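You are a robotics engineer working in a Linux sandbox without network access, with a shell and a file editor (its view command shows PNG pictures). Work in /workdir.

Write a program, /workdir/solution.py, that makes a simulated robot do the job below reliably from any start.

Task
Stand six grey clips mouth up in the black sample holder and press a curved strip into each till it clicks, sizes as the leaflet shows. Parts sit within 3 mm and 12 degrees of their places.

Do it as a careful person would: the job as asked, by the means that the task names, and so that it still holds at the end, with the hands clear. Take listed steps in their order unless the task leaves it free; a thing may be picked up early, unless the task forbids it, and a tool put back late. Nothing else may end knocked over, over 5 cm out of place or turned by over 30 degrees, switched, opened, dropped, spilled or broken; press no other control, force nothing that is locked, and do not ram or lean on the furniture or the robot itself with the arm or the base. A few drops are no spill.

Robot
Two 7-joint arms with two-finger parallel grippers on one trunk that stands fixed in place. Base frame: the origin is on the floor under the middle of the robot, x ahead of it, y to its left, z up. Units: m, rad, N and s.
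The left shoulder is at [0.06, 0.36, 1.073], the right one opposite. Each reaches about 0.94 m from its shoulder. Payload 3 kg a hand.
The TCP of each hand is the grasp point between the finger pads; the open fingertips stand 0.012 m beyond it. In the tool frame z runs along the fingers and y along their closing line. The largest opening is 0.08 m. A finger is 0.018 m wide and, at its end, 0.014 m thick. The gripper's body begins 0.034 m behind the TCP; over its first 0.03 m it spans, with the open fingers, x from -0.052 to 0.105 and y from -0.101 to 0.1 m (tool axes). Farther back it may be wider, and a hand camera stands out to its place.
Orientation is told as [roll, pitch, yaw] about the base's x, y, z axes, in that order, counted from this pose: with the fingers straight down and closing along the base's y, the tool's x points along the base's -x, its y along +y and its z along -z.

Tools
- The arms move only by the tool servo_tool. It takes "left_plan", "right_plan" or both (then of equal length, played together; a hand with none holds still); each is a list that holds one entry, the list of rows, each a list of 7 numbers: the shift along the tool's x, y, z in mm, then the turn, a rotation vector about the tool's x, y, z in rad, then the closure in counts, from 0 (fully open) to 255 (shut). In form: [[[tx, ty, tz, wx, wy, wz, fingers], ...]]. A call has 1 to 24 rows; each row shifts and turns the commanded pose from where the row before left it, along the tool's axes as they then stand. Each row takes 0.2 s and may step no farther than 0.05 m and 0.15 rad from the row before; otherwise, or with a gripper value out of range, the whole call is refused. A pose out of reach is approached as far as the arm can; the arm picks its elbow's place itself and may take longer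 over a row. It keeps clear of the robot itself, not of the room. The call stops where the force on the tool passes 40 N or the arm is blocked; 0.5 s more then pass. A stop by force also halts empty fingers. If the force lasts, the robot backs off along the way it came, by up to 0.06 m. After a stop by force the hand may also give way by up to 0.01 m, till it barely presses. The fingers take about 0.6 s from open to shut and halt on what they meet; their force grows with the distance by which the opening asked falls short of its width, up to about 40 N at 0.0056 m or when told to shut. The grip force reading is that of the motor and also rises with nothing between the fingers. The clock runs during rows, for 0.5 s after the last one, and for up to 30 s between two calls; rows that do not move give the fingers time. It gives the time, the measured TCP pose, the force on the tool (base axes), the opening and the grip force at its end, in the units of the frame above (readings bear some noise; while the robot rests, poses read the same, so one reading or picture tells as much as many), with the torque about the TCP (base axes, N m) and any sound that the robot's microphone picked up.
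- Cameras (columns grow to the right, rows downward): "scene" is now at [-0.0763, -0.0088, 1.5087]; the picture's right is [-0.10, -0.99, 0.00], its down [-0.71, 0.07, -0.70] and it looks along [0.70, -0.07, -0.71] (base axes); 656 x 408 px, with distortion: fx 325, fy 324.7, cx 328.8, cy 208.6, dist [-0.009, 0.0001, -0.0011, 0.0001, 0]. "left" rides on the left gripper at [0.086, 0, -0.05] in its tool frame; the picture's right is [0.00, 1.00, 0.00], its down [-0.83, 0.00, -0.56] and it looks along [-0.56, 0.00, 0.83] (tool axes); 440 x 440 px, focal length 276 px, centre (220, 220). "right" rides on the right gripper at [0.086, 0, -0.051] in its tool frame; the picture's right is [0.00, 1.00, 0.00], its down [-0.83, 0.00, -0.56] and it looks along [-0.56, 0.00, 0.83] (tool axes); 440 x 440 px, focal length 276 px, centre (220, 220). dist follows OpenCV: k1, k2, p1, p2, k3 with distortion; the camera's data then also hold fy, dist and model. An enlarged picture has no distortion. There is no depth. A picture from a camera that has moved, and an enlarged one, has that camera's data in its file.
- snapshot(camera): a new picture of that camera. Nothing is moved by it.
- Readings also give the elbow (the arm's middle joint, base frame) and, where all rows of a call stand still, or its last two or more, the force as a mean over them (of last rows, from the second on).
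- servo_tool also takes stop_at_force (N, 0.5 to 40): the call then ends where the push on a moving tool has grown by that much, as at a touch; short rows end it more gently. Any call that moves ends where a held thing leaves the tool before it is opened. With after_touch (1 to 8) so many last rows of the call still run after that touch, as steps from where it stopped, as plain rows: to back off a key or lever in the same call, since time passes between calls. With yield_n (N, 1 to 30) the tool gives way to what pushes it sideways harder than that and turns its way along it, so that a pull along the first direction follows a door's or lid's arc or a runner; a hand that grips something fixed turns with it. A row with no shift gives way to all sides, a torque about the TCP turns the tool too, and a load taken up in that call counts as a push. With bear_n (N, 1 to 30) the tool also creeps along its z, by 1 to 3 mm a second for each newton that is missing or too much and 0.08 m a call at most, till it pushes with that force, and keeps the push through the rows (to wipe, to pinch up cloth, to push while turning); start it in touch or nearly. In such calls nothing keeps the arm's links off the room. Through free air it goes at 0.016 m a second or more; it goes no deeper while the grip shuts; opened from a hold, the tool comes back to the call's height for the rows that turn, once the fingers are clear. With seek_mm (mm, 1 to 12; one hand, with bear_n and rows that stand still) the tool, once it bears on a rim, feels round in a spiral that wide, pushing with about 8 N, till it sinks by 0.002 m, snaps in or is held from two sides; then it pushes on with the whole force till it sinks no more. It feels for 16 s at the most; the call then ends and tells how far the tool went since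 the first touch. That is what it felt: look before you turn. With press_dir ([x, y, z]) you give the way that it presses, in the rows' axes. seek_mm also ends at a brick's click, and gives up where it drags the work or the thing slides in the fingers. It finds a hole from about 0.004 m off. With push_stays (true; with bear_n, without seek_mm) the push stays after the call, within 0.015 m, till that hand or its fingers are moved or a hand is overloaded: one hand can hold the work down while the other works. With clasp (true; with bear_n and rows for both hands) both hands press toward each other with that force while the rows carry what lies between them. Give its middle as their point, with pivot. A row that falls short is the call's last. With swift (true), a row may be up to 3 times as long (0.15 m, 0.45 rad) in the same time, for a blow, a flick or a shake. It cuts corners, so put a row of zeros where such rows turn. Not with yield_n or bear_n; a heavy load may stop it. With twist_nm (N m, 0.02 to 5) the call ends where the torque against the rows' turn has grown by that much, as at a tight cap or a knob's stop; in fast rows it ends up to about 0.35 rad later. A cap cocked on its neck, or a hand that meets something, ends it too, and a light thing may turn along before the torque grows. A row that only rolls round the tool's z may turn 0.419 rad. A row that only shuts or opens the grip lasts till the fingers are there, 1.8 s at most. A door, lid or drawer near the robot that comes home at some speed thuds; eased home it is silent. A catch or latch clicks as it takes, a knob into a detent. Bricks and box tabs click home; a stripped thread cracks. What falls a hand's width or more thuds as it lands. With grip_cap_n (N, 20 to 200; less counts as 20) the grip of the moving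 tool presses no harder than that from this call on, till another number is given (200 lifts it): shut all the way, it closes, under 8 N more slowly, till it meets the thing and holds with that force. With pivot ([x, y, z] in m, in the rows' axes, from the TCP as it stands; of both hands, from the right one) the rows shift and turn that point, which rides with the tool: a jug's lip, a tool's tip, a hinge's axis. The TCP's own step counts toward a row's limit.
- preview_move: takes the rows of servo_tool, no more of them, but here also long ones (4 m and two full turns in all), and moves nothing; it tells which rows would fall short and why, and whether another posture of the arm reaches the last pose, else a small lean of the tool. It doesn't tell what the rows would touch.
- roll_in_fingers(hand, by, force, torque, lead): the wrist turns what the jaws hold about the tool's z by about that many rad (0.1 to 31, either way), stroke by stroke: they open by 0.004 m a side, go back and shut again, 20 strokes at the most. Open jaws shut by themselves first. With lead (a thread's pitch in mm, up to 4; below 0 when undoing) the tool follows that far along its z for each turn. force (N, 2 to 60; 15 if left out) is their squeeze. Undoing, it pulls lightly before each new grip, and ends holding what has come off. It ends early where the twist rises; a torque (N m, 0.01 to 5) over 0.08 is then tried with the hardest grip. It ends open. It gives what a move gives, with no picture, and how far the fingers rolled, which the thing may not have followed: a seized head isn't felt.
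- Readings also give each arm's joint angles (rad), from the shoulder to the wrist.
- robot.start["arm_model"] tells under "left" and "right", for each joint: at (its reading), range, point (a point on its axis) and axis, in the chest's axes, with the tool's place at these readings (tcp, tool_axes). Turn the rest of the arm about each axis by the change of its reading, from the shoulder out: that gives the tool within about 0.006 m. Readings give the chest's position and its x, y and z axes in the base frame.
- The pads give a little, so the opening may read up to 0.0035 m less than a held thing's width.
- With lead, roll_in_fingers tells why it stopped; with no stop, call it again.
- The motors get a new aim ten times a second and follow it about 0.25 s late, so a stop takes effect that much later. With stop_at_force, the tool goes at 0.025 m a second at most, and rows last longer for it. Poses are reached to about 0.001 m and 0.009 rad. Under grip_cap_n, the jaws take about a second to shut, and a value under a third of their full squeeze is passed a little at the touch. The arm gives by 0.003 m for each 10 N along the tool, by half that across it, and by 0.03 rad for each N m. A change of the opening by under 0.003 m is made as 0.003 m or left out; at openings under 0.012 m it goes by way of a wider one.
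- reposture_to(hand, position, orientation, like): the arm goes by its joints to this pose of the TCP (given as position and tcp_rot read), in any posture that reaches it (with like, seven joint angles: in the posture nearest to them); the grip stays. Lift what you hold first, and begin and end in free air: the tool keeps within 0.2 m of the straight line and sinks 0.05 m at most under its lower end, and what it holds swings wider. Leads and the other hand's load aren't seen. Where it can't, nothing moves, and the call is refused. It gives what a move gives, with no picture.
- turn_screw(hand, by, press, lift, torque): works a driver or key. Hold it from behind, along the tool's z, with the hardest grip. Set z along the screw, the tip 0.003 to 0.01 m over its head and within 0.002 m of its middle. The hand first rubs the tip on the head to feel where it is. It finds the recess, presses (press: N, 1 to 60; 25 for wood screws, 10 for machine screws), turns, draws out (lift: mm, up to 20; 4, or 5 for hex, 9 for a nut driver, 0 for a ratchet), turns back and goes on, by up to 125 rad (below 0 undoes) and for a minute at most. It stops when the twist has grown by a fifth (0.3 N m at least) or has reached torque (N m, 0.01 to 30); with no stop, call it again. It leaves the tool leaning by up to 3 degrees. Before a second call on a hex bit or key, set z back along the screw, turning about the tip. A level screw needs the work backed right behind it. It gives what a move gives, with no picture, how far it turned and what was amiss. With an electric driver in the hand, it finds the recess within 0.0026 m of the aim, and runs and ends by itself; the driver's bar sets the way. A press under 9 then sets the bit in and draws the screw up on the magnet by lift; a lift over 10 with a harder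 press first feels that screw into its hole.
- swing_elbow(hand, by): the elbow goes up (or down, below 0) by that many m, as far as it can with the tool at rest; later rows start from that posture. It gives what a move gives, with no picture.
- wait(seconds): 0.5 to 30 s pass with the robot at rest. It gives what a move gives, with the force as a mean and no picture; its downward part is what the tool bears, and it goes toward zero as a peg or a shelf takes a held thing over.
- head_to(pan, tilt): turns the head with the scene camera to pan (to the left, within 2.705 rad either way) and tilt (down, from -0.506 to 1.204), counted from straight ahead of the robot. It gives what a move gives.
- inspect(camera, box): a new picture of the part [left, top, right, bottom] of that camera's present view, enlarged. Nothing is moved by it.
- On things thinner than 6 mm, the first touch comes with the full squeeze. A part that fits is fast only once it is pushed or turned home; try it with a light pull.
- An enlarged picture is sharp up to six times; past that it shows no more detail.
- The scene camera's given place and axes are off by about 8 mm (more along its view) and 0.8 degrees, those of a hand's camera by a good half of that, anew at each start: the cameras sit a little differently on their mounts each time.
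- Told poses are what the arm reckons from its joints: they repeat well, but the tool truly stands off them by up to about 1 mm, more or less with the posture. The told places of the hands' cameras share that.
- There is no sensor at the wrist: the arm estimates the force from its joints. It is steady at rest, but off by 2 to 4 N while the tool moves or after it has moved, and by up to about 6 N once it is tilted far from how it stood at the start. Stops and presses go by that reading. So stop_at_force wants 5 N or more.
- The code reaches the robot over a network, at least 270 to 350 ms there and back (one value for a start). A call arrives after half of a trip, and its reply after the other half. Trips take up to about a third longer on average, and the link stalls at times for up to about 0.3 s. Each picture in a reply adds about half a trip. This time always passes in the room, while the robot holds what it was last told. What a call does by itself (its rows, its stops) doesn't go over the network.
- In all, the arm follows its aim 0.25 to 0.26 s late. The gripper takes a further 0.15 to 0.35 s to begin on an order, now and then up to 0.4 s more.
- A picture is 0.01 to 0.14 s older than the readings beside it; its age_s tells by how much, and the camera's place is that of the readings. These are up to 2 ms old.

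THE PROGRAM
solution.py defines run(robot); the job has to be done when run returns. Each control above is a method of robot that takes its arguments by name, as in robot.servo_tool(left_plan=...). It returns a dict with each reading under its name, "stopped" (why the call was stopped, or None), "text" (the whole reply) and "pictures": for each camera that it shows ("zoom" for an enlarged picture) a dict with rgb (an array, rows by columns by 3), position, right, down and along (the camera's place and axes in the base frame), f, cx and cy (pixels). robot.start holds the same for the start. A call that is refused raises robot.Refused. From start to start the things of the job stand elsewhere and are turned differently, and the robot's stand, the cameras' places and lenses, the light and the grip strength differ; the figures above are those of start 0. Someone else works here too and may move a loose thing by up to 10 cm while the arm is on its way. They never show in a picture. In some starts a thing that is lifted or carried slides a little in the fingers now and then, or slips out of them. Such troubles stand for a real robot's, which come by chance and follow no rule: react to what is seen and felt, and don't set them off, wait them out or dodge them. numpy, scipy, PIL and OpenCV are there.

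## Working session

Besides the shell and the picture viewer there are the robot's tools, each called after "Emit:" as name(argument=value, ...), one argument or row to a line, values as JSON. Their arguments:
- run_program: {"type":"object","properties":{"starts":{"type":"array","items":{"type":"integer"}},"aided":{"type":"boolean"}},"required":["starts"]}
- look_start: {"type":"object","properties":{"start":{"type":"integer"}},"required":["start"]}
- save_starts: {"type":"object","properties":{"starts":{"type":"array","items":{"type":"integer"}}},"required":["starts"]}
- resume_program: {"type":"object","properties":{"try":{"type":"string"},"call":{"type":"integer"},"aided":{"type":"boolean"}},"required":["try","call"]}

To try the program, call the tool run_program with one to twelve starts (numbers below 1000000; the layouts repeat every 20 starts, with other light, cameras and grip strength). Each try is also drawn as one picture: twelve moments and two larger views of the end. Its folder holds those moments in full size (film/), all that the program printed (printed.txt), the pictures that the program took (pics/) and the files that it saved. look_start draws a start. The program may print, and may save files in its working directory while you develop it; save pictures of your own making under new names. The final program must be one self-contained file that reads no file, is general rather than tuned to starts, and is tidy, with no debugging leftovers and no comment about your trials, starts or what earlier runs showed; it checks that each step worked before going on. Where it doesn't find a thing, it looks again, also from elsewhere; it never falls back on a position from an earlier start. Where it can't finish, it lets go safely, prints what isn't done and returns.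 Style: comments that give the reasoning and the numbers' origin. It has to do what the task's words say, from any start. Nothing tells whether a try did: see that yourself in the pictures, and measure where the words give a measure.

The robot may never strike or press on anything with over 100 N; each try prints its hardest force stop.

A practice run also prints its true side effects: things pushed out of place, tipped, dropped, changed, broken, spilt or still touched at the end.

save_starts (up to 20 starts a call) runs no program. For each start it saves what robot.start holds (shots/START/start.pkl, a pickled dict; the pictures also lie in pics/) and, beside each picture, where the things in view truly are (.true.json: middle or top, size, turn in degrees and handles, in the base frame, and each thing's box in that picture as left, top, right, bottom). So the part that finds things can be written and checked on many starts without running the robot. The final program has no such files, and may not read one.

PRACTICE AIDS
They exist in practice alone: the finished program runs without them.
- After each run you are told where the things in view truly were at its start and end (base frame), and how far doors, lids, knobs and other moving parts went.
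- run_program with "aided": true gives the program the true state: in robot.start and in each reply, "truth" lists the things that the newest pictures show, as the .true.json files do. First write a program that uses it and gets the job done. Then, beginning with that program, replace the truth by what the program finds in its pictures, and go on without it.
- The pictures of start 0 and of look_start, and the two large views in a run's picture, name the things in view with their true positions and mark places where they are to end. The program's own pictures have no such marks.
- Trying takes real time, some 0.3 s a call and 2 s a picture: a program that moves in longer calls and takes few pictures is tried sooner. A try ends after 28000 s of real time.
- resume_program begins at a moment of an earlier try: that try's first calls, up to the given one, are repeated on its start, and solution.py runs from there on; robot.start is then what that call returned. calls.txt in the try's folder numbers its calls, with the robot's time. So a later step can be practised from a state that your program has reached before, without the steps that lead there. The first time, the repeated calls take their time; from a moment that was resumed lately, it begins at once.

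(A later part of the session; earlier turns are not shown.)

```bash
cd /workdir; cat src/c_*.py src/d_*.py
```

```text
# ---------------------------------------------------------------------------
# Pictures, and fitting shapes to their edges
# ---------------------------------------------------------------------------

GAMMA = 2.6  # undoing this tone curve puts a blurred edge's steepest point on the true edge

# A fit's support is the share of its edge points that the pictures show: about 0.85 on a thing, 0.25 by chance.
GLIMPSED = 0.45  # enough for a part that is expected there, in one picture and in the fingers' shade
SEEN = 0.55      # halfway between chance and truth
FOUND = 0.65     # needed in a search, where many tries raise what chance can reach
SURE = 0.78      # further tries would not do much better

Match = collections.namedtuple('Match', 'evidence support shape frame')


class Picture:
    """A picture and its camera's frame.

    blockers is the solid that may stand in its view. A search passes over what the solid known covers.
    """

    def __init__(self, shot, mount=np.zeros(6), blockers=NOTHING):
        axes = Rotation.from_matrix(np.column_stack([shot['right'], shot['down'], shot['along']]))
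        self.told = pose(1000 * np.array(shot['position']), axes.as_matrix())
        self.frame = nudged(self.told, mount)
        self.focal, self.centre = shot['f'], np.array([shot['cx'], shot['cy']]) - 0.5
        self.rgb = np.asarray(shot['rgb'], np.float32)
        self.blockers, self.known, self.maps = blockers, NOTHING, {}

    @property
    def eye(self):
        return self.frame[:3, 3]

    def project(self, points, frame=None):
        local = apply(inverse(self.frame if frame is None else frame), points)
        return self.centre + self.focal * local[..., :2] / np.maximum(local[..., 2:], 1.0)

    def rays(self, pixels):
        flat = (np.asarray(pixels, float) - self.centre) / self.focal
        return np.concatenate([flat, np.ones_like(flat[..., :1])], -1) @ self.frame[:3, :3].T

    def on_plane(self, pixels, height):
        """Where the pixels' rays meet the level plane at this height."""
        rays = self.rays(pixels)
        return self.eye + rays * (height - self.eye[2]) / rays[..., 2:]

    def contains(self, pixels, margin):
        return ((pixels >= margin) & (pixels < np.array(self.rgb.shape[1::-1]) - margin)).all(-1)

    def sample(self, pixels):
        pixels = pixels.astype(np.float32)
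        return cv2.remap(self.rgb, pixels[..., 0], pixels[..., 1], cv2.INTER_CUBIC,
                         borderMode=cv2.BORDER_REPLICATE)

    def covered_by(self, solid):
        mask = np.zeros(self.rgb.shape[:2], np.uint8)
        for pixels in np.round(self.project(corners(solid))).astype(np.int32):
            cv2.fillConvexPoly(mask, cv2.convexHull(pixels), 1)
        return mask > 0

    def outline(self, shape, frame):
        """The shape's visible edge points (in its own frame), their pixels and the edges' normals there."""
        points, tangents = shape.edges(apply(inverse(frame), self.eye))
        world = apply(frame, points)
        pixels = self.project(world)
        seen = self.contains(pixels, 4) & in_sight(world, self.eye, self.blockers)
        along = unit(self.project(apply(frame, points + 0.1 * tangents)) - pixels)
        return points[seen], pixels[seen], np.c_[-along[:, 1], along[:, 0]][seen]

    def find_edges(self, pixels, normals, reach):
        """The offset along each normal to the likeliest edge within reach, and its slope in grey levels a pixel."""
        if not len(pixels):
            return np.zeros(0), np.zeros(0)
        offsets = np.arange(-np.ceil(reach) - 2.5, np.ceil(reach) + 2.6, 0.5)
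        line = pixels[:, None] + offsets[:, None] * normals[:, None]
        sideways = np.c_[-normals[:, 1], normals[:, 0]][:, None]
        profile = np.maximum(sum(self.sample(line + k * sideways) for k in (-1.5, -0.5, 0.5, 1.5)) / 4, 1)
        slope = np.linalg.norm(profile[:, 2:] - profile[:, :-2], axis=2) / np.sqrt(3)
        offsets, rows = offsets[1:-1], np.arange(len(pixels))[:, None]
        peak = (slope >= np.roll(slope, 1, 1)) & (slope >= np.roll(slope, -1, 1)) & (abs(offsets) <= reach)
        merit = peak * np.sqrt(slope) * np.exp(-(offsets / reach) ** 2)
        best = np.clip(np.argmax(merit, 1), 3, len(offsets) - 4)[:, None]
        # The edge's exact place is the centroid of the slope's crest in linear light.
        light = (profile / 255) ** GAMMA
        crest = (light[:, 2:] - light[:, :-2])[rows, best + np.arange(-3, 4)]
        crest = (crest * crest[:, 3:4] / (light[rows, best + 1] + 0.01)).sum(2)
        crest = np.maximum(crest - 0.4 * crest.max(1, keepdims=True), 0) + 1e-12
        found = (crest * offsets[best + np.arange(-3, 4)]).sum(1) / crest.sum(1)
        return found, (slope * peak)[rows, best][:, 0]


def near_sight_line(solid, point, camera, radius):
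    """Those boxes of the solid that can hide anything within radius of the point."""
    along = np.linspace(point, camera[:3, 3], 40)
    return solid[(abs(box_coordinates(along, grown(solid, radius + 5))) < 1).all(0).any(1)]


def blobs(mask):
    """The pixels (column, row) of each connected patch of the mask, largest first."""
    count, labels = cv2.connectedComponents(mask.astype(np.uint8))
    order = np.argsort(-np.bincount(labels.ravel(), minlength=count)[1:])[:40] + 1
    return [np.argwhere(labels == label)[:, ::-1] for label in order]


def opened(mask, size):
    """The mask without what is thinner than size pixels."""
    disc = cv2.getStructuringElement(cv2.MORPH_ELLIPSE, (size, size))
    return cv2.morphologyEx(mask.astype(np.uint8), cv2.MORPH_OPEN, disc) > 0


def fit(shape, frame, pictures, spread, reaches=(6, 4, 2.5, 2)):
    """Move the shape from the frame onto the pictures' edges, looking for them within ever fewer pixels.

    The spread tells how far the frame may be off, along and about its own axes.
    """
    change = np.zeros(6)
    for reach in reaches:
        matches = []
        for picture in pictures:
            points, pixels, normals = picture.outline(shape, nudged(frame, change))
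            offsets, slopes = picture.find_edges(pixels, normals, reach)
            good = slopes > 2.5  # grey levels a pixel: above the grain
            matches.append((picture, points[good], (pixels + offsets[:, None] * normals)[good], normals[good]))
        if sum(len(match[1]) for match in matches) < 12:
            break

        def residuals(values):
            place = nudged(frame, values)
            return np.concatenate([((picture.project(apply(place, points)) - found) * normals).sum(1)
                                   for picture, points, found, normals in matches])

        change = robust_solve(residuals, change, spread, 0.5, rounds=2)
    return nudged(frame, change)


def edge_hits(shape, frame, pictures):
    """For each of the shape's visible edge points, how surely (0 to 1) the pictures show it within a pixel."""
    hits = []
    for picture in pictures:
        _, pixels, normals = picture.outline(shape, frame)
        offsets, slopes = picture.find_edges(pixels, normals, 2)
        hits.append(np.clip(slopes / 3 - 0.5, 0, 1) * (abs(offsets) < 1))
    return np.concatenate(hits)


def support(hits):
    """The share of hits; fewer than 20 points prove little."""
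    return hits.sum() / max(len(hits), 20)


def evidence(hits):
    """Hits less misses, which ranks shapes that show more or fewer edges."""
    return (hits - SEEN).sum()


def edge_maps(picture, shrink):
    """Edge strength across each of eight directions. All that is well above the grain (3) counts alike."""
    if shrink not in picture.maps:
        small = cv2.GaussianBlur(cv2.resize(picture.rgb, None, fx=1 / shrink, fy=1 / shrink,
                                            interpolation=cv2.INTER_AREA), (0, 0), 0.6)
        dx, dy = (cv2.Sobel(small, -1, *order, scale=1 / 8) for order in ((1, 0), (0, 1)))
        across = np.array([np.sqrt(((dx * np.cos(angle) + dy * np.sin(angle)) ** 2).mean(2))
                           for angle in np.arange(8) * np.pi / 8], np.float32)
        along = np.roll(across, 4, axis=0)
        new = cv2.resize(np.float32(~picture.covered_by(picture.known)), small.shape[1::-1])
        picture.maps[shrink] = new * (across ** 2 - along ** 2) / (across ** 2 + along ** 2 + 3.0 ** 2)
    return picture.maps[shrink]


def search(shape, frames, pictures, radius, shrink=2):
    """Slide each frame's outline over the pictures by up to radius mm. Gives the moved frames, best first.

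    A frame goes where the pictures' lines of sight meet. With one picture it keeps its height.
    """
    middles = np.array([apply(frame, shape.middle) for frame in frames])
    scores, pulls = np.zeros(len(frames)), np.zeros((len(frames), 3))
    stiffness = np.tile(0.01 * np.outer(UP, UP), (len(frames), 1, 1))
    for picture in pictures:
        span = int(radius * picture.focal / np.linalg.norm(middles[0] - picture.eye) / shrink) + 1
        maps = np.pad(edge_maps(picture, shrink), ((0, 0), (span, span + 1), (span, span + 1)))
        windows = np.lib.stride_tricks.sliding_window_view(maps, (2 * span + 1,) * 2, axis=(1, 2))
        for index, (frame, middle) in enumerate(zip(frames, middles)):
            _, pixels, normals = picture.outline(shape, frame)
            column, row = np.round((pixels + 0.5) / shrink - 0.5).astype(int).T
            direction = np.round(np.arctan2(normals[:, 1], normals[:, 0]) * 8 / np.pi).astype(int) % 8
            matches = windows[direction, row, column].sum(0) / np.sqrt(max(len(pixels), 20))
            shift = (np.array(np.unravel_index(np.argmax(matches), matches.shape))[::-1] - span) * shrink
            ray = unit(picture.rays(picture.project(middle) + shift))
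            across = np.eye(3) - np.outer(ray, ray)
            scores[index] += matches.max()
            stiffness[index] += across
            pulls[index] += across @ (picture.eye - middle)
    moves = np.linalg.solve(stiffness, pulls[..., None])[..., 0]
    return [pose(moves[index]) @ frames[index] for index in np.argsort(-scores)]


def locate(shape, frames, pictures, radius, spread, tries=1, shrink=2):
    """Search from these frames and fit the best few. Gives the best one's support and frame."""
    fits = [fit(shape, frame, pictures, spread) for frame in search(shape, frames, pictures, radius, shrink)[:tries]]
    return max(((support(edge_hits(shape, frame, pictures)), frame) for frame in fits), key=lambda found: found[0])


def tied(picture, shape, frame, radius=3):
    """A copy of the picture, its camera shifted so that it shows the shape at this frame."""
    seen = fit(shape, search(shape, [frame], [picture], radius)[0], [picture], [2, 2, 2, 0.01, 0.01, 0.01], (5, 3, 2))
    view = copy.copy(picture)
    view.frame = pose((frame - seen)[:3, 3]) @ picture.frame
    return view


def slid(frame, point, eye, rise):
    """The frame moved along the line of sight to a point, so that it rises by this much and looks the same."""
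    return pose((point - eye) * rise / (point - eye)[2]) @ frame


def recognise(shape, frames, pictures, radius, slack, tries=1):
    """Like locate, for pictures from several stances, which the arm's error sets a mm or two apart.

    So each picture is tied to the shape, and only the turn (by about slack degrees) has to suit them all.
    Gives a Match for each try, at the mean of the places that the pictures tell.
    """
    ways = unit(np.array([way for way in itertools.product((0, -1, 1), repeat=3) if np.count_nonzero(way) != 2]))
    matches = []
    for frame in search(shape, frames, pictures, radius, shrink=3)[:tries]:
        for step in (0.9, 0.6, 0.4):  # fitting only catches a turn of under 5 degrees, so climb there first
            nearby = [turned(frame, shape.middle, step * slack * way) for way in ways]
            frame = search(shape, nearby, pictures, 3, shrink=3)[0]
        for reaches in ((8, 6, 4), (4, 2.5, 2)):
            views = [tied(picture, shape, frame) for picture in pictures]
            frame = fit(shape, frame, views, [1, 1, 1, slack, slack, slack], reaches)
        hits = edge_hits(shape, frame, views)
        shift = np.mean([picture.eye - view.eye for picture, view in zip(pictures, views)], axis=0)
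        matches.append(Match(evidence(hits), support(hits), shape, pose(shift) @ frame))
    return matches


# ---------------------------------------------------------------------------
# The arm
# ---------------------------------------------------------------------------

FINGERS_DOWN = np.diag([-1.0, 1.0, -1.0])
FULL_OPENING = 80.0
FINGERTIP = 12.0   # how far the fingers reach beyond the TCP
MIDDLE_YAW = 60.0  # the wrist turns about half a turn to either side of this

# The hand in tool axes, from the robot's data and from side views; 1.5 mm more covers its tilt error.
HAND_BODY = grown(np.vstack([
    boxes((-22, 22, -102, 102, -50, -34), (-32, 32, -104, 104, -110, -50),  # gripper
          (-54, -22, -18, 18, -85, -45), (22, 100, -15, 15, -100, -65),     # connector and camera stalk
          (-55, 55, -55, 55, -135, -110), (-90, 90, -90, 90, -300, -135)),  # wrist
    placed(pose([93, 0, -60.5], turn(y=-34)), boxes((-13, 13, -21, 21, -13, 13)))]), 1.5)
# The forearm ends 207 mm behind the TCP and off to one side. The arm picks that side, so it may be anywhere in a disc.
FOREARM = boxes(*[(-x, x, -y, y, -260, -155) for x, y in ((250, 100), (180, 180), (100, 250))])


def finger_solid(opening):
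    """Each finger as its chamfered tip, its pad and the two steps of its shank, as the hand camera shows them."""
    pieces = [(6, 0, 14.5, 9, 12), (9, 0, 14.5, -5, 9), (10, 8, 20.5, -12, -5), (11, 8, 26, -34, -12)]
    return boxes(*[(-half, half, side * (opening / 2 + inner), side * (opening / 2 + outer), top, bottom)
                   for half, inner, outer, top, bottom in pieces for side in (-1, 1)])


def hand_solid(opening):
    return np.vstack([finger_solid(opening), HAND_BODY])


def pad_shape(opening):
    """The lines where the black pads meet the white fingers, and the fingertips' outline."""
    lines = np.array([((9, 9.55, -4), (9, 9.55, 9)), ((-7, 8.35, -5), (7, 8.35, -5)), ((9, 14.4, 0), (9, 14.4, 9)),
                      ((9, 1.5, 10.3), (9, 13, 10.3)), ((-8.3, 1, -5), (-8.3, 7.5, -5))]) + [0, opening / 2, 0]
    return Shape(*along_lines([*lines, *lines * [1, -1, 1]], 0.5))


def tool_frame(stance):
    """The tool at a stance (x, y, z, yaw, pitch, roll). At yaw 0 its camera is nearest the robot; pitch lifts it."""
    yaw, pitch, roll = stance[3:]
    return pose(stance[:3], turn(z=yaw) @ turn(x=roll, y=pitch) @ FINGERS_DOWN)


def stance_of(frame, near_yaw=MIDDLE_YAW):
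    rotation = frame[:3, :3] @ FINGERS_DOWN
    yaw = heading([rotation[0, 0] + rotation[1, 1], rotation[1, 0] - rotation[0, 1]])
    roll, pitch, _ = Rotation.from_matrix(turn(z=-yaw) @ rotation).as_rotvec(degrees=True)
    return np.r_[frame[:3, 3], near_yaw + wrapped(yaw - near_yaw), pitch, roll]


def subdivided(stances, step, swing):
    """The way through these stances in steps of at most step mm and swing degrees."""
    way = [stances[0]]
    for start, end in itertools.pairwise(stances):
        count = max(np.linalg.norm((end - start)[:3]) / step, np.linalg.norm((end - start)[3:]) / swing, 1)
        way.extend(np.linspace(start, end, int(np.ceil(count)) + 1)[1:])
    return way


class Arm:
    """Moves one hand in base coordinates and takes its camera's pictures."""

    def __init__(self, robot, side):
        self.robot, self.side = robot, side
        self._read(robot.start)
        self.aim = stance_of(self.tool)  # rows add to the commanded pose, so it is kept beside the measured one
        self.closure = 0.0
        picture = Picture(robot.start['pictures'][side])
        self.camera, self.focal = inverse(self.tool) @ picture.told, picture.focal
        self.mount = np.zeros(6)  # how the camera truly sits, from its told place

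    def _read(self, reply):
        self.reply = reply
        self.tool = pose(1000 * np.array(reply[self.side + '_position']),
                         Rotation.from_euler('xyz', reply[self.side + '_tcp_rot']).as_matrix() @ FINGERS_DOWN)
        self.opening = 1000 * reply[self.side + '_width']
        self.force = np.array(reply[self.side + '_ft_force'])
        self.heard_snap = 'snap' in str(reply.get('heard'))

    def _plan(self, way):
        steps = [difference(*pair) for pair in itertools.pairwise(map(tool_frame, way))]
        return {self.side + '_plan': [[[*step[:3].tolist(), *np.radians(step[3:]).tolist(), self.closure]
                                       for step in steps]]}

    @property
    def stance(self):
        return stance_of(self.tool, self.aim[3])

    @property
    def fingers(self):
        return placed(self.tool, finger_solid(self.opening))

    def reaches(self, stances):
        way = subdivided([self.aim, *stances], 1000, 120)
        return 'every row is in reach' in self.robot.preview_move(**self._plan(way))['text']

    def follow(self, stances, step=35.0, **options):
        """Go straight through the stances. Gives the reason if the arm was stopped.

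        A row may go 50 mm and turn 8.6 degrees, and a call has 24 of them. A stop moves the commanded pose.
        """
        way = subdivided([self.aim, *stances], step, 7.5)
        for first in range(0, len(way) - 1, 24):
            leg = way[first:first + 25]
            self._read(self.robot.servo_tool(**self._plan(leg), **options))
            self.aim = leg[-1]
            if self.reply['stopped']:
                self.aim = stance_of(self.tool, leg[len(leg) // 2][3])
                if "on the row's line" in self.reply['stopped']:
                    line = unit(leg[-1][:3] - leg[0][:3])
                    self.aim = np.r_[leg[0][:3] + line * (line @ (self.aim - leg[0])[:3]), leg[-1][3:]]
                return self.reply['stopped']
        return None

    def arrives(self, *stances, step=35.0):
        """Go through free air. Tells whether the tool got there; falling short resets the commanded pose."""
        for way in (stances, stances[-1:]):
            if stopped := self.follow(way, step):
                raise Setback(f'the {self.side} arm was stopped: {stopped}')
            if abs(self.stance - self.aim).max() < 2.5:  # poses are reached to 1 mm and half a degree
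                return True
            self.aim = self.stance
        return False

    def go(self, *stances, step=35.0):
        if not self.arrives(*stances, step=step):
            raise Setback(f'the {self.side} arm does not get to its place')

    def swing_elbow(self, rise):
        self._read(self.robot.swing_elbow(hand=self.side, by=rise / 1000))
        self.aim = self.stance

    def shift(self, offset, step=35.0, **options):
        return self.follow([self.aim + np.r_[offset, 0, 0, 0]], step, **options)

    def seek(self, force, width):
        """Bear down and feel round in a spiral till the load sinks; then push on with this force."""
        self.follow([self.aim] * 2, bear_n=force, seek_mm=width, press_dir=(-self.tool[2, :3]).tolist())
        self.aim = self.stance

    def set_opening(self, opening):
        self.closure = float(255 * (1 - opening / FULL_OPENING))
        self.follow([self.aim], grip_cap_n=40)  # the full squeeze: a strip is pushed home by the pads' friction

    def enlarge(self, box, blockers=NOTHING):
        shot = self.robot.inspect(camera=self.side, box=[int(side) for side in box])['pictures']['zoom']
        return Picture(shot, self.mount, np.vstack([self.fingers, blockers]))

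    def close_up(self, point, radius, blockers=NOTHING):
        """An enlarged picture of what lies within radius of the point; 74 pixels is the sharp limit of six times."""
        camera = nudged(self.tool @ self.camera, self.mount)
        local = apply(inverse(camera), point)
        half = np.clip(round(self.focal * radius / local[2]), 37, 220)
        middle = np.clip(np.round(220 + self.focal * local[:2] / local[2]), half, 440 - half)
        return self.enlarge([*(middle - half), *(middle + half)], near_sight_line(blockers, point, camera, radius))

    def aimed_at(self, point, distance, yaw, pitch):
        """The stance that has the point in the middle of the picture."""
        camera = tool_frame([0, 0, 0, yaw, pitch, 0]) @ self.camera
        return np.r_[point - apply(camera, [0, 0, distance]), yaw, pitch, 0]

    def calibrate_camera(self):
        """The told camera place is millimetres off. The hand's own fingertips show where it truly sits.

        Other openings put them before another background.
        """
        for opening in (50, 36, 64):
            self.set_opening(opening)
            picture = self.close_up(apply(self.tool, [0, 0, 3]), opening / 2 + 34)
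            picture.blockers = NOTHING
            guesses = [raised(self.tool, height) for height in np.arange(-18, 19, 1.5)]
            quality, seen = locate(pad_shape(self.opening), guesses, [picture], 18, [3, 3, 3, 0.3, 0.01, 0.3], 4)
            if quality > 0.75:
                self.mount = difference(picture.told, self.tool @ inverse(seen) @ picture.frame)
                return
        raise Setback('the hand camera does not see the fingertips')
```

```bash
cd /workdir; cat src/e_*.py src/f_*.py
```

```text
# ---------------------------------------------------------------------------
# The bench: where the mat, the holder and the racks are
# ---------------------------------------------------------------------------

USUAL_TABLE_HEIGHT = 750.0        # only to aim the first look; the holder's size then gives the true height
MAT_BORDER = 45.0                 # from the blue mat to the table's edge
STRIP_SEAT = 1.0                  # height of a strip's end in its clip after the click
LEVEL = [3, 3, 3, 0.02, 0.02, 2]  # the spread of a thing that stands flat on the table


class Part:
    """A clip or a strip and where it is."""

    def __init__(self, shape, frame, slot=None):
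        self.shape, self.frame = shape, frame
        self.slot = slot    # the frame in the rack that a strip comes from
        self.socket = None  # where it has been fitted

    @property
    def middle(self):
        return apply(self.frame, self.shape.middle)

    @property
    def solid(self):
        return placed(self.frame, self.shape.hull)

    @property
    def bottom(self):
        return corners(self.solid)[..., 2].min()

    @property
    def rest(self):
        """The nearest of its shape's rests."""
        return max(self.shape.rests, key=lambda rest: self.frame[2, :3] @ rest[1])


def solid_of(parts):
    return np.vstack([NOTHING, *[part.solid for part in parts]])


class Bench:
    """The fixed things, and the loose parts that are known. limits are the table's corners in the holder's frame."""

    def __init__(self, holder, clip_rack, strip_rack, limits):
        self.holder, self.strip_rack, self.limits = holder, strip_rack, limits
        self.parts = []
        self.height, self.yaw = holder[2, 3] - HOLDER_HEIGHT, heading(holder[:3, 0])
        self.fixtures = np.vstack([placed(holder, HOLDER.hull), placed(clip_rack, CLIP_RACK.hull),
                                   placed(strip_rack, STRIP_RACK.hull)])
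        (front, right), (back, left), top = *limits, -HOLDER_HEIGHT
        # The leaflet leans back by 30 degrees. The table on the left bears flat things. The one on the right is
        # 80 mm higher, with an ink pad at its edge and a lamp and bins farther off, which count as a wall.
        # The top lies 1 mm low to let the pads work close to it.
        leaflet = placed(pose([back - 3, 0, top], turn(y=30)), boxes((0, 100, -900, 900, 0, 400)))
        self.side_table = placed(holder, boxes((front - 600, front + 80, right - 600, right - 10, top - 60, top + 95)))
        self.room = np.vstack([self.side_table, placed(holder, np.vstack([leaflet, boxes(
            (front, back + 300, right, left, top - 60, top - 1),
            (front - 250, back, left + 5, left + 40, top - 60, top - 1),
            (front - 250, back, left + 40, left + 600, top - 60, top + 12),
            (front - 250, back, right - 400, right - 100, top - 60, top + 300))]))])

    def things(self, without=()):
        return np.vstack([self.fixtures, solid_of(part for part in self.parts if part not in without)])

    def obstacles(self, without=()):
        return np.vstack([self.room, self.things(without)])

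    def forearm_gap(self, tool):
        return clearance(placed(tool, FOREARM), self.side_table)

    def spot(self, x, y):
        """The point on the table at these coordinates of the holder."""
        return apply(self.holder, [x, y, -HOLDER_HEIGHT])

    def covers(self, points, margin):
        local = apply(inverse(self.holder), points)[..., :2]
        return ((local > self.limits[0] + margin) & (local < self.limits[1] - margin)).all(-1)

    def socket(self, index):
        return self.holder @ pose([0, ROW[index], 0])

    def goal(self, shape, index):
        """Where the leaflet wants a part: the clip's slots face the labels and the strip bends away from them."""
        return self.socket(index) @ (pose(rotation=turn(z=-90)) if shape is CLIP else pose(STRIP_SEAT * UP))

    def fitted(self, index, clip):
        """The clip, or else the strip, that has been fitted at this socket."""
        return next((part for part in self.parts if part.socket == index and (part.shape is CLIP) == clip), None)

    def loose(self, shape):
        return [part for part in self.parts if part.shape is shape and part.socket is None]


def blue(picture):
    """The mat's hue is about 97 of 180; the margins allow for the cameras' colour casts."""
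    hsv = cv2.cvtColor(picture.rgb.astype(np.uint8), cv2.COLOR_RGB2HSV)
    return opened(cv2.inRange(hsv, (85, 70, 50), (110, 255, 255)), 3)


def mat_pixels(picture):
    return next(iter(blobs(blue(picture))), np.zeros((0, 2), int))


def mat_middle(picture):
    """The middle of the blue mat (470 by 275 mm, perhaps half hidden), or None."""
    points = picture.on_plane(mat_pixels(picture), USUAL_TABLE_HEIGHT)
    if len(points) > 300:
        low, high = np.percentile(points, (1, 99), axis=0)
        if 200 < np.linalg.norm(high - low) < 700:
            return (low + high) / 2
    return None


def bars(picture, mask, height):
    """Frames on the mask's patches that are about as large as the holder (232 by 45 mm), x pointing away."""
    for pixels in blobs(mask)[:6]:
        points = picture.on_plane(pixels, height)
        _, axes = np.linalg.eigh(np.cov(points[:, :2].T) if len(points) > 200 else np.eye(2))
        low, high = np.percentile(points[:, :2] @ axes, (1, 99), axis=0)
        if 170 < (high - low)[1] < 280 and (high - low)[0] < 75:
            away = axes[:, 0] * np.sign(axes[0, 0])
            yield pose([*axes @ (low + high) / 2, height], turn(z=heading(away)))


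def locate_bar(shape, frame, picture, rises=(0,)):
    """Fit the holder or a rack, moving it along the line of sight to try other heights."""
    guesses = [slid(frame, frame[:3, 3], picture.eye, rise) @ pose(rotation=turn(z=yaw))
               for rise in rises for yaw in range(-3, 4)]
    spread = [3, 3, 3 if len(rises) > 1 else 0.01, *LEVEL[3:]]
    return locate(shape, guesses, [picture], 15, spread, tries=3, shrink=1)


def find_rack(shape, picture, holder, nearest, farthest):
    """A rack lies along the holder, between these values of its x. On the blue mat its white is the reddest band."""
    band = np.mgrid[-10:11:2, -100:101:4, 0:1].transpose(1, 2, 3, 0)[:, :, 0]
    frames = [holder @ pose([x, 0, RACK_HEIGHT - HOLDER_HEIGHT]) for x in np.linspace(nearest, farthest, 40)]
    reddest = max(frames, key=lambda frame: picture.sample(picture.project(apply(frame, band)))[..., 0].mean())
    quality, frame = locate_bar(shape, reddest, picture)
    if quality < GLIMPSED:
        raise Setback('a white rack is not found')
    return frame


def refine_holder(arm, overview, holder):
    """Fit the holder from close by, and tilt the camera about the fingertips till the far view agrees."""
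    far_tool, pictures = arm.tool, []
    for y, yaw in ((65, 0), (-65, 30)):
        point = apply(holder, [0, y, 0])
        arm.go(arm.aimed_at(point, 190, heading(holder[:3, 0]) + yaw, 15))
        pictures.append(arm.close_up(point, 75))
    close = holder
    for _ in range(3):
        quality, close = locate(HOLDER, [close], pictures, 12, LEVEL)
        holder = fit(HOLDER, holder, [overview], LEVEL)
        axis = np.cross(*[unit(frame[:3, 3] - far_tool[:3, 3]) for frame in (holder, close)])
        tilt = far_tool @ pose(rotation=turn(*np.degrees(axis) @ far_tool[:3, :3])) @ inverse(far_tool)
        arm.mount, holder = difference(overview.told, tilt @ overview.frame), tilt @ holder
        for picture in (overview, *pictures):
            picture.frame = nudged(picture.told, arm.mount)
    if quality < SEEN:
        raise Setback('the holder is not recognised from close by')
    return pose(close[:3, 3], turn(z=heading(close[:3, 0])))


def read_bench(arm):
    """Make out the bench from a hand that looks down on the whole mat."""
    picture = arm.enlarge((0, 0, 440, 440))
    mat = mat_pixels(picture)
    if len(mat) < 5000:
        raise Setback('the mat is not in view')
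    on_mat = cv2.fillConvexPoly(np.zeros(picture.rgb.shape[:2], np.uint8), cv2.convexHull(mat), 1) > 0
    green = picture.rgb[..., 1]
    black = green < 0.5 * np.median(green[mat[:, 1], mat[:, 0]])  # the holder reads a third of the mat
    found = [locate_bar(HOLDER, frame, picture, range(-48, 49, 8))
             for frame in bars(picture, on_mat & black, USUAL_TABLE_HEIGHT)]
    if not found:
        raise Setback('the black holder is not found')
    holder = refine_holder(arm, picture, max(found, key=lambda result: result[0])[1])
    table = holder[2, 3] - HOLDER_HEIGHT
    local = apply(inverse(holder), picture.on_plane(np.argwhere(on_mat & blue(picture))[:, ::-1], table))[:, :2]
    limits = np.percentile(local, (0.3, 99.7), axis=0) + [[-MAT_BORDER], [MAT_BORDER]]
    limits[1, 0] = np.percentile(local[abs(local[:, 1]) < 100, 0], 99.7)  # the leaflet stands on the mat
    # A rack stands between the holder and the mat's edge: the empty one in front, that of the strips behind.
    clip_rack = find_rack(CLIP_RACK, picture, holder, -45, limits[0, 0] + MAT_BORDER + 12)
    strip_rack = find_rack(STRIP_RACK, picture, holder, 45, limits[1, 0] - 20)
    return Bench(holder, clip_rack, strip_rack, limits)


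def find_bench(robot, arm):
    """Find the mat with the head, then the rest with the hand; look from elsewhere if that fails."""
    trouble = 'the blue mat is not found'
    for attempt, pan in enumerate((None, 0.0, -0.6, 0.6, -0.3)):
        if pan is not None:
            robot.head_to(pan=pan, tilt=0.8)
        middle = mat_middle(Picture(robot.snapshot(camera='scene')['pictures']['scene']))
        if middle is None:
            continue
        try:
            # From 430 mm the whole mat is in view; aiming 40 mm behind its middle keeps the fingers out of it.
            arm.go(arm.aimed_at(middle + [40, 0, 0], 430 + 15 * attempt, 0, 10 + 3 * attempt))
            arm.calibrate_camera()
            return read_bench(arm)
        except Setback as setback:
            trouble = str(setback)
            arm.go(np.r_[arm.aim[:2], max(arm.aim[2], middle[2] + 280), 0, 0, 0])
    raise Setback(trouble)


# ---------------------------------------------------------------------------
# Moving about the bench, picking and placing
# ---------------------------------------------------------------------------

PLAY = 8.0        # how much wider than a part the fingers open: twice what its place may be off, on each side
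HOVER = 35.0      # height over a grip from which the part is looked at once more, clear of the fingertips
TRAVEL_GAP = 8.0  # room kept on long moves, in which the arm lags and cuts corners
LEAST_GAP = 0.8   # room round the fingers at a part; the arm lands within half a millimetre
TOUCH = 6.0       # N; the force estimate wanders by up to 4 N
SHUT = 0.15       # an opening up to this means empty fingers; a strip held by its faces reads more
SEEK_PUSH = 10.0  # N that take a part down its socket, a little over the 8 N with which the seek feels round

# How the hand holds a part: the pinch, and the tool's frame in the part's frame.
Grip = collections.namedtuple('Grip', 'pinch tool')


def at_height(stance, height):
    return np.r_[stance[:2], height, stance[3:]]


def room_for(frame, grip, obstacles, slack=0):
    """The least gap (up to 2.5 mm) round the hand that grips a part at this frame, landing slack mm to any side."""
    hand = placed(frame @ grip.tool, np.vstack([finger_solid(grip.pinch.width), hand_solid(grip.pinch.width + PLAY)]))
    shifts = slack * np.array([(1, 0, 0), (-1, 0, 0), (0, 1, 0), (0, -1, 0)])[:4 if slack else 1]
    return clearance(np.vstack([placed(pose(shift), hand) for shift in shifts]), obstacles, 2.5)


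class Worker:
    """The working arm, with what it holds and the bench that it must keep clear of."""

    def __init__(self, arm, bench):
        self.arm, self.bench = arm, bench
        self.part = self.grip = None

    @property
    def held_frame(self):
        return self.arm.tool @ inverse(self.grip.tool)

    def note_held(self, frame):
        """Take this as the held part's true frame."""
        self.part.frame, self.grip = frame, Grip(self.grip.pinch, inverse(frame) @ self.arm.tool)

    def gap(self, stances):
        """The least room along a way, for the forearm, the hand and its load."""
        load = placed(inverse(self.grip.tool), self.part.shape.hull) if self.part else NOTHING
        solid, obstacles = np.vstack([hand_solid(self.arm.opening), load]), self.bench.obstacles([self.part])
        return min(min(clearance(placed(tool, solid), obstacles), self.bench.forearm_gap(tool))
                   for tool in map(tool_frame, subdivided(stances, 12, 5)))

    def route(self, goal):
        """The legs of a way: straight if that is free; else up, across and down, maybe turning amid the bench."""
        start = self.arm.aim
        if self.gap([start, goal]) >= TRAVEL_GAP:
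            return [[goal]]
        hub = self.bench.spot(*self.bench.limits.mean(0) - [50, 0])[:2]
        for rise, detour in sorted(itertools.product(range(0, 220, 15), (0, 60)), key=sum):
            ends = [at_height(stance, max(start[2], goal[2]) + rise) for stance in (start, goal)]
            across = [ends[0], *[np.r_[hub, end[2:]] for end in ends if detour], ends[1]]
            if self.gap(across) >= TRAVEL_GAP and self.gap([ends[1], goal]) > 0.5:
                return [[ends[0], *across], [goal]]  # the repeated stance is a pause that keeps the corner sharp
        return None

    def get_to(self, goal):
        """Go to the goal if there is a way. Tells whether there is.

        Leaning the hand in the arm's own plane can run the wrist into its stop, which the preview doesn't foresee.
        With the hand upright the elbow can be swung aside, and then the wrist rolls round the stop.
        """
        arm = self.arm
        for _ in range(3):
            legs = self.route(goal)
            if legs is None or not arm.reaches(sum(legs, [])):
                return False
            if all(arm.arrives(*leg) for leg in legs):
                self.check_load()
                return True
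            self.straighten(elbow_rise=-150)
        return False

    def straighten(self, elbow_rise):
        """Lift the hand clear of everything, set it upright, and swing the elbow."""
        over = at_height(self.arm.aim, max(self.arm.aim[2], self.bench.height + 110))
        self.arm.arrives(over, over, np.r_[over[:4], 0, 0])
        self.arm.swing_elbow(elbow_rise)

    def travel(self, goal):
        if not self.get_to(goal):
            raise Setback('there is no free way for the hand')

    def view(self, point, yaw):
        """Go where the camera sees the point from this side, as close as there is room. Tells whether it got there."""
        stances = [self.arm.aimed_at(point, distance, self.bench.yaw + yaw, pitch)
                   for distance, pitch in ((160, -8), (190, 0), (230, 12))]
        return any(self.gap([stance]) >= TRAVEL_GAP and self.get_to(stance) for stance in stances)

    def holds(self, pinch):
        """The pads give, so a grip reads about 0.8 mm under the part's width, and up to 3.5 mm on a point."""
        return max(pinch.width - 3.5, SHUT) < self.arm.opening < pinch.width + 1.2

    def check_load(self):
        if self.part and not self.holds(self.grip.pinch):
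            raise Setback(f'the {self.part.shape.name} has slipped')

    def lower(self, depth, step=2.0):
        """Go down till something is touched. Gives how far the hand went."""
        start = self.arm.tool[2, 3]
        self.arm.shift(-depth * UP, step, stop_at_force=TOUCH)
        return start - self.arm.tool[2, 3]

    def align(self, tool, point, tolerance):
        """Bring a point (in tool axes) to where it lies at this tool frame.

        The arm lands on a grid of 1 mm, so the tolerance has to be over half of that.
        """
        for _ in range(3):
            error = apply(tool, point) - apply(self.arm.tool, point)
            if (abs(error) < tolerance).all():
                return
            self.arm.shift(np.round(error))

    def sight(self, part):
        """Where the part is seen now. One picture tells no depth, so it keeps its height."""
        picture = self.arm.close_up(part.middle, part.shape.radius + 6, self.bench.things([part]))
        spread = np.r_[np.full(3, 2.0), 0.1 + 3 * abs(part.frame[2, :3])]  # it may have slid or turned, not tilted
        guesses = [turned(part.frame, part.shape.middle, yaw * part.frame[2, :3]) for yaw in range(-8, 9, 4)]
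        quality, frame = locate(part.shape, guesses, [picture], 5, spread, tries=3)
        if quality < GLIMPSED:
            raise Setback(f'the {part.shape.name} is no longer where it was')
        middle = apply(frame, part.shape.middle)
        return slid(frame, middle, picture.eye, part.middle[2] - middle[2])

    def pick(self, part, grip):
        """Look at the part once more from just above it, grip it and lift it.

        That look may be 2 mm off itself. So in a narrow place the fingers follow it only as far as they have room.
        """
        arm, planned, obstacles = self.arm, part.middle, self.bench.obstacles([part])
        self.travel(stance_of(raised(part.frame @ grip.tool, HOVER)))
        arm.set_opening(grip.pinch.width + PLAY)
        part.frame = self.sight(part)
        aims = [pose(share * (planned - part.middle)) @ part.frame for share in np.linspace(0, 1, 5)]
        tool = max(aims, key=lambda aim: min(room_for(aim, grip, obstacles), LEAST_GAP)) @ grip.tool
        stance = stance_of(tool, arm.aim[3])
        above = max(corners(part.solid)[..., 2].max() - stance[2], 0) + FINGERTIP + 4
        arm.go(at_height(stance, stance[2] + above), step=12)
        self.align(raised(tool, above), np.zeros(3), 0.7)
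        # A touch on the table ends up to 3 mm short, as the arm backs off; one on a lying clip, 5 mm or more.
        if self.lower(depth := arm.tool[2, 3] - stance[2], step=4) < depth - 4:
            raise Setback(f'the fingers have met something beside the {part.shape.name}')
        arm.set_opening(0)
        # Closing centres and squares the part; the hand's other errors stay in the grip.
        errors = difference(part.frame @ grip.tool, arm.tool) * [1, 0, 1, 0, 1, 0]
        self.part, self.grip = part, Grip(grip.pinch, nudged(grip.tool, errors))
        if arm.shift(12 * UP, step=4, stop_at_force=15):  # a part weighs a gram, so this much means it is caught
            self.release()
            raise Setback(f'the {part.shape.name} does not come up')
        self.check_load()

    def nudge(self, start, end):
        """Push gently with the shut fingertips from one stance to the other."""
        self.travel(at_height(start, start[2] + HOVER))
        self.arm.set_opening(0)
        if self.lower(HOVER, step=4) > HOVER - 2:
            self.arm.follow([end], step=2, stop_at_force=TOUCH + 2)
        self.arm.shift(HOVER * UP, step=10)

    def release(self, lift=30.0):
        """Take the load off the hand, open it and lift it."""
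        self.arm.follow([at_height(self.arm.aim, self.arm.tool[2, 3])])
        self.arm.set_opening(self.grip.pinch.width + PLAY)
        self.part = self.grip = None
        self.arm.shift(lift * UP, step=10)

    def put(self, place):
        """Set the held part down by touch. A strip that stands on the rim of its slot is felt into it."""
        part, tool = self.part, place @ self.grip.tool
        self.travel(stance_of(raised(tool, 12)))
        self.lower(20)
        if place is part.slot and self.arm.tool[2, 3] > tool[2, 3] + 3:
            self.arm.seek(SEEK_PUSH, 4)
        self.check_load()
        part.frame = place
        self.release()
        self.straighten(elbow_rise=400)  # the posture from which most can be reached
```

```bash
cd /workdir; cat src/g_*.py src/h_*.py
```

```text
# ---------------------------------------------------------------------------
# Finding the parts
# ---------------------------------------------------------------------------

RACK_LEAN = 3.0  # degrees that a strip leans in its slot, the way it bends


def grey_patches(bench, pictures):
    """Points where the pictures show the parts' bluish grey, the largest patches first.

    In log(green / red) the parts lie about 0.05 above the holder and racks, the mat 0.45 above, its border
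    0.45 below. Thin seams between those colours are too narrow to count. The holder's flanks mirror the mat
    in the parts' tint, but are darker than its top.
    """
    holder, top = placed(bench.holder, HOLDER.solid), placed(bench.holder, boxes((-23, 17, -114, 114, -0.1, 0)))
    logs = [np.log(cv2.GaussianBlur(picture.rgb, (0, 0), 1.5) + 4) for picture in pictures]
    colours = [np.dstack([log[..., 0], log[..., 1] - log[..., 0]]) for log in logs]
    black = np.median(np.vstack([colour[picture.covered_by(top)] for colour, picture in zip(colours, pictures)]), 0)
    patches = []
    for picture, colour in zip(pictures, colours):
        light, tint = (colour - black).transpose(2, 0, 1)
        points = picture.on_plane(np.indices(tint.shape)[::-1].transpose(1, 2, 0), bench.height + 5)
        pixel_size = np.linalg.norm(points[len(points) // 2, -1] - points[len(points) // 2, 0]) / tint.shape[1]
        least = np.where(picture.covered_by(grown(bench.fixtures, 1.5)), 0.022, -0.2)
        flank = picture.covered_by(grown(holder, 1.5)) & ~picture.covered_by(top) & (light < 0.1)
        known = np.vstack([grown(solid_of(bench.parts), 2.5), grown(picture.blockers, 2)])
        mask = (tint > least) & (tint < 0.3) & bench.covers(points, 8) & ~flank & ~picture.covered_by(known)
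        for blob in blobs(opened(mask, 2 * int(1.3 / pixel_size) + 1)):
            if (area := len(blob) * pixel_size ** 2) > 14:  # a quarter of a clip's smallest side
                patches.append((area, points[blob[:, 1], blob[:, 0]].mean(0)))
    return [point for _, point in sorted(patches, key=lambda patch: -patch[0])]


def settled(bench, part):
    """Take the fit's noise (up to 4 degrees and 3 mm) out of a part's pose: it rests on the table or the holder."""
    up = part.frame[:3, :3] @ part.rest[1]
    if up[2] > np.cos(np.radians(4)):
        part.frame = turned(part.frame, part.shape.middle, np.degrees(np.cross(up, UP)) @ part.frame[:3, :3])
    for height in (bench.height, bench.height + HOLDER_HEIGHT):
        if -3.5 < part.bottom - height < 2.5:
            part.frame = raised(part.frame, height - part.bottom)
    return part


def plausible(bench, match):
    """Whether enough of a part is seen, in a place where it can be.

    In two close pictures even a short strip gathers twice the evidence asked here. A part neither sinks into the
    table nor floats over the sockets, and a clip that stands in a socket still has over half of its edges outside.
    """
    return (match.evidence > 45 and match.support > FOUND
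            and -3 < Part(match.shape, match.frame).bottom - bench.height < 25
            and inside(apply(match.frame, match.shape.points), bench.things()).mean() < 0.6)


def match_parts(bench, shapes, pictures, spot, leaning):
    """Try the shapes at the spot in steps of 15 degrees, on their rests or leaning in any way; then flip the best."""
    heights, angles = np.linspace(-1, 1, 180), np.arange(180) * np.pi * (3 - np.sqrt(5))  # an even net on a ball
    net = np.c_[np.sqrt(1 - heights ** 2)[:, None] * np.c_[np.cos(angles), np.sin(angles)], heights]
    matches = []
    for shape in shapes:
        poses = [resting(shape, up, np.zeros(3)) for up in (net if leaning else [up for _, up in shape.rests])]
        guesses = [pose(spot, turn(z=yaw)) @ each for yaw in range(0, 360, 15) for each in poses]
        found = recognise(shape, guesses, pictures, 11 + 0.4 * shape.radius, slack=8, tries=16 if leaning else 8)
        best = max(found, key=lambda match: match.evidence).frame
        guesses = [best @ pose(shape.middle, flip) @ pose(-shape.middle) for flip in shape.flips]
        matches += found + recognise(shape, guesses, pictures, 0.4 * shape.radius, slack=8, tries=len(guesses))
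    return [match for match in matches if plausible(bench, match)]


def examine(worker, point, shapes):
    """Look at a point from more and more sides till one part in one pose clearly fits best. Gives it, or None.

    A clip's sides differ by a few ribs only, which are worth an evidence of about 30.
    """
    bench, pictures, part = worker.bench, [], None
    on_fixture = inside(point[None], grown(bench.fixtures, 6))[0]
    spot = np.r_[point[:2], bench.height + HOLDER_HEIGHT * on_fixture]
    reach = max(shape.radius for shape in shapes)
    for yaw in (0, 70, -50, 130, 35):
        if not worker.view(spot + 5 * UP, yaw):
            continue
        pictures.append(worker.arm.close_up(spot + 5 * UP, 1.3 * reach + 12, bench.things()))
        pictures[-1].known = grown(solid_of(bench.parts), 1.5)  # or a neighbour with more edges would be found again
        if len(pictures) < 2:
            continue
        matches = match_parts(bench, shapes, pictures, spot, leaning=False)
        if not any(match.support > SURE for match in matches):
            matches += match_parts(bench, shapes, pictures, spot, leaning=True)
        if not matches:
            if len(pictures) > 2:
                return None
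            continue
        best = max(matches, key=lambda match: match.evidence)
        part = settled(bench, Part(best.shape, best.frame))
        spot = np.r_[part.middle[:2], part.bottom]
        rivals = [match for match in matches
                  if match.shape is not best.shape or angle_between(match.frame, best.frame) > 30]
        if best.support > SURE and all(match.evidence < best.evidence - 30 for match in rivals):
            break
    return part


def read_row(worker, row, feet, slack, yaws=(0, -35)):
    """The best match of a strip at each of these frames along the rack or the holder, seen from two sides."""
    bench, views = worker.bench, []
    blockers = bench.things([part for part in bench.parts if part.shape is not CLIP])
    for yaw in yaws:
        worker.travel(worker.arm.aimed_at(apply(row, [15, 0, 25]), 260, bench.yaw + yaw, 0))
        views.append([worker.arm.close_up(apply(foot, [14, 0, 24]), 38, blockers) for foot in feet])
    return [max((match for shape in STRIPS for match in recognise(shape, [foot], pictures, 5, slack)),
                key=lambda match: match.evidence) for foot, pictures in zip(feet, zip(*views))]


def read_rack(worker):
    """Tell the size of the strip in each slot of the rack that isn't known."""
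    bench = worker.bench
    slots = [bench.strip_rack @ pose([0, y, 0], turn(y=RACK_LEAN)) for y in ROW]
    slots = [slot for slot in slots if all(np.linalg.norm((part.frame - slot)[:3, 3]) > 8 for part in bench.parts)]
    for slot, best in zip(slots, read_row(worker, bench.strip_rack, slots, slack=2)):
        if best.support > FOUND:
            bench.parts.append(Part(best.shape, slot, slot))


def missing(bench, shapes):
    """Those of the shapes of which not all parts are known."""
    counts = collections.Counter(part.shape for part in bench.parts)
    return [shape for shape in shapes if counts[shape] < (6 if shape is CLIP else 2)]


def survey(worker):
    """Find the parts that are not yet known, looking from up to three places.

    The table is taken in eight enlarged tiles. The largest grey patches are examined first, so once three of them
    have held nothing, another place is a better hope than the smaller ones.
    """
    bench, arm = worker.bench, worker.arm
    (front, right), (back, left) = bench.limits
    if missing(bench, STRIPS):
        read_rack(worker)
    for side, yaw in ((0, 0), (50, -25), (-50, 25)):
        if not missing(bench, SHAPES):
            return
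        middle = bench.spot((front + back) / 2 + 40, (left + right) / 2 + side)
        if not worker.get_to(arm.aimed_at(middle, 410, bench.yaw + yaw, 15)):
            continue
        tiles = [arm.close_up(bench.spot(x, y), 95)
                 for x in (front + 70, back - 70) for y in np.linspace(right + 75, left - 75, 4)]
        points, count = grey_patches(bench, tiles), len(bench.parts)
        for kind in ([CLIP], STRIPS):
            duds = []
            for point in points:
                if not missing(bench, kind) or len(duds) == 3:
                    break
                just_found = inside(point[None], grown(solid_of(bench.parts[count:]), 9))[0]
                if just_found or any(np.linalg.norm(point - dud) < 9 for dud in duds):
                    continue
                part = examine(worker, point, missing(bench, kind))
                if part and all(np.linalg.norm(part.middle - other.middle) > 4 for other in bench.parts):
                    bench.parts.append(part)
                else:
                    duds.append(point)


# ---------------------------------------------------------------------------
# Choosing grips and places
# ---------------------------------------------------------------------------

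# A part is tipped by a quarter turn about the closing line: gripped with the camera 44 degrees up, it is
# set down with the camera 46 degrees down. The camera then hangs below the fingertips, beyond the table's edge.
TIPPING_PITCH = -46
OFF_TABLE = 0.8  # how far the fingertips stay over the table: a lying clip is only 4.4 mm high
MOST_LEAN = 48   # degrees from the vertical at which the hand's connector meets the table
PAD_CORNERS = np.array([(-9, 0, 9), (-6, 0, 12), (6, 0, 12), (9, 0, 9)])  # 18 mm wide, with chamfers of 3 mm
PAD_SHIFTS = np.array([(x, 0, z) for x in np.arange(-12, 12.1, 1.0) for z in np.arange(-12, 12.1, 0.75)])


def grips_for(part, up, pinch, side, pitch, free_foot, anchor=None):
    """(cost, grip) for the pads' possible places on the part, if the tool is to have this pitch once up points up.

    A grip needs 12 square mm on each pad. It is the cheaper the more contact it has, the nearer it is to the
    anchor, the more upright the hand is and the less the part has to fall.
    """
    across = side * pinch.line
    rotation = np.column_stack([np.cross(across, up), across, up]) @ turn(y=pitch) @ FINGERS_DOWN
    rises = part.frame[2, :3] @ rotation
    if abs(across @ up) > 0.1 or abs(rises[1]) > 0.4 or -rises[2] < np.cos(np.radians(MOST_LEAN)):
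        return []
    origins = (pinch.touch.mean(0) if anchor is None else anchor) + (PAD_SHIFTS - [0, 0, 6]) @ rotation.T
    x, _, z = ((pinch.touch - origins[:, None]) @ rotation).transpose(2, 0, 1)
    on_pad = (abs(x) < 9) & (z > -5) & (z < 12) & (abs(x) + z < 18)
    contact = on_pad.sum(1) * (on_pad & (z < 12 - pinch.depth)).any(1)
    pads, body = origins[:, None] + PAD_CORNERS @ rotation.T, corners(part.shape.hull)
    bare_now, bare_then = ((pads @ way).min(1) - (body @ way).min() for way in (part.frame[2, :3], up))
    costs = (0.3 * np.linalg.norm(PAD_SHIFTS, axis=1) + 200 / np.maximum(contact, 1) + 0.08 * abs(pitch)
             + 4 * np.maximum(-bare_then, 0) + 6 * pinch.depth)
    return [(costs[index], Grip(pinch, pose(origins[index], rotation)))
            for index in np.nonzero((contact >= 12) & (bare_now >= 1) & (bare_then >= free_foot))[0]]


def fitting_grips(part):
    """Grips with which the part can go straight to its goal, the camera facing it as the leaflet does."""
    shape = part.shape
    return [option for pitch in (0, -8, 8, -16, 16, -24, 24)
            for option in grips_for(part, UP, shape.pinches[0], 1, pitch, shape.free_foot, shape.grip_point)]


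def tipping_grips(part):
    """(side up, grips) for each rest that is one tip nearer to the goal."""
    return [(up, [option for pinch in part.shape.pinches for side in (1, -1)
                  for option in grips_for(part, up, pinch, side, TIPPING_PITCH, OFF_TABLE - part.shape.fall)])
            for tips, up in part.shape.rests if tips == part.rest[0] - 1]


def carrying_grips(part):
    return [option for pinch in part.shape.pinches for side in (1, -1) for pitch in (0, -15, 15, 30)
            for option in grips_for(part, part.rest[1], pinch, side, pitch, OFF_TABLE)]


def onward_grips(part):
    return fitting_grips(part) or [option for _, options in tipping_grips(part) for option in options]


class Planner:
    """Finds the next move of a part: to its goal, onto another side, or to where there is room for either."""

    def __init__(self, arm, bench):
        self.arm, self.bench = arm, bench

    def reaches(self, *tools):
        stances = [stance_of(tool) for tool in tools]
        over = self.bench.height + 130
        return min(map(self.bench.forearm_gap, tools)) > LEAST_GAP and self.arm.reaches(
            [waypoint for stance in stances for waypoint in (at_height(stance, over), stance, at_height(stance, over))])

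    def free_grips(self, part, options, slack, goal=None):
        """The grips that have room at the part and at its goal and that the arm reaches, cheapest first."""
        obstacles, unreachable = self.bench.obstacles([part]), []
        queue = [(cost, index, False) for index, (cost, _) in enumerate(options)]
        heapq.heapify(queue)
        while queue:
            cost, index, judged = heapq.heappop(queue)
            grip = options[index][1]
            frames = [part.frame] if goal is None else [part.frame, goal]
            if not judged:
                gap = min(room_for(frame, grip, obstacles, slack * (frame is part.frame)) for frame in frames)
                if gap > LEAST_GAP:
                    heapq.heappush(queue, (cost + 3 * (2.5 - gap), index, True))
            elif not any(np.allclose(grip.tool[:3, :3], rotation) for rotation in unreachable):
                unreachable.append(grip.tool[:3, :3])  # one grip of each direction is enough
                if self.reaches(*[frame @ grip.tool for frame in frames]):
                    yield grip

    def place_for(self, part, grip, up, next_grips=None):
        """A free place to rest the part with this side up, with room for the best of the next_grips of it there.

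        Places near the part and little turning of the wrist are preferred. They keep 40 mm from the table's edge
        and a finger's thickness from other things. Where the arm doesn't reach, the neighbours are passed over too.
        """
        bench, shape = self.bench, part.shape
        obstacles, things = bench.obstacles([part]), bench.things([part])
        model = Part(shape, resting(shape, up, np.zeros(3)))
        fall = max(OFF_TABLE - apply(model.frame @ grip.tool, PAD_CORNERS)[:, 2].min(), 0)
        grips = [Grip(grip.pinch, pose(fall * up) @ grip.tool)]
        if next_grips:
            grips += [each for _, each in sorted(next_grips(model), key=lambda option: option[0])[:1]]
        yaws = [stance_of(model.frame @ each.tool)[3] for each in grips]
        low, high = bench.limits + [[40], [-40]]
        options = []
        for x, y, yaw in itertools.product(*map(np.arange, low, high, (25, 25)), range(-90, 181, 30)):
            spot, angle = bench.spot(x, y), bench.yaw + yaw - yaws[0]
            swing = abs(yaw) + abs(wrapped(yaws[-1] + angle))
            options.append((np.linalg.norm(spot - part.middle) + 1.5 * swing, x, y, angle))
        refusals = []
        for _, x, y, angle in sorted(options):
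            place = pose(bench.spot(x, y), turn(z=angle)) @ model.frame
            if (clearance(placed(place, shape.hull), things, 13) < 12
                    or any(room_for(place, each, obstacles, slack=4) < 1.5 for each in grips)
                    or any(old == angle and np.hypot(x - old_x, y - old_y) < 70 for old_x, old_y, old in refusals)):
                continue
            if self.reaches(*[place @ each.tool for each in grips]):
                return place
            refusals.append((x, y, angle))
        return None

    def nudge_for(self, part):
        """Two stances between which the shut fingertips push the part towards free room; or None.

        The stroke ends at the part's middle. It begins half the fingers' length (14.5 mm) and a gap short of it.
        """
        bench, options = self.bench, []
        obstacles, things = bench.obstacles([part]), bench.things([part])
        for angle, across in itertools.product(range(-90, 270, 30), (0, 90)):
            (way, side, _), yaw = turn(z=angle).T, (angle + across + 60) % 180 - 60
            if bench.covers(part.middle + 30 * way, 20):
                room = sum(clearance(placed(pose(step * way + UP), part.solid), things, step) for step in (4, 8, 16))
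                for offset, rise in itertools.product(range(-9, 10, 3), (1.5, 4, 7)):
                    end = np.r_[(part.middle + offset * side)[:2], part.bottom + FINGERTIP + rise, yaw, 0, 0]
                    start = end - np.r_[(part.shape.radius + 17) * way, 0, 0, 0]
                    options.append((0.2 * abs(offset) + 0.3 * rise - room, start, end))
        for _, start, end in sorted(options, key=lambda option: option[0]):
            hands = [placed(tool_frame(stance), hand_solid(0)) for stance in subdivided([start, end], 8, 1)]
            if (clearance(hands[0], part.solid) > LEAST_GAP and clearance(hands[-1], part.solid) < -2
                    and clearance(np.vstack(hands), obstacles) > LEAST_GAP and self.reaches(tool_frame(start))):
                return start, end
        return None

    def next_move(self, part, goal, slack):
        """(grip, place), where the place may be the goal; or None. slack is extra room round the fingers."""
        for grip in self.free_grips(part, fitting_grips(part), slack, goal):
            return grip, goal
        tips = [(*tip, next_grips) for next_grips in (onward_grips, carrying_grips, None) for tip in tipping_grips(part)]
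        for up, options, next_grips in [*tips, (part.rest[1], carrying_grips(part), onward_grips)]:
            for grip in itertools.islice(self.free_grips(part, options, slack), 4):
                if (place := self.place_for(part, grip, up, next_grips)) is not None:
                    return grip, place
        return None
```

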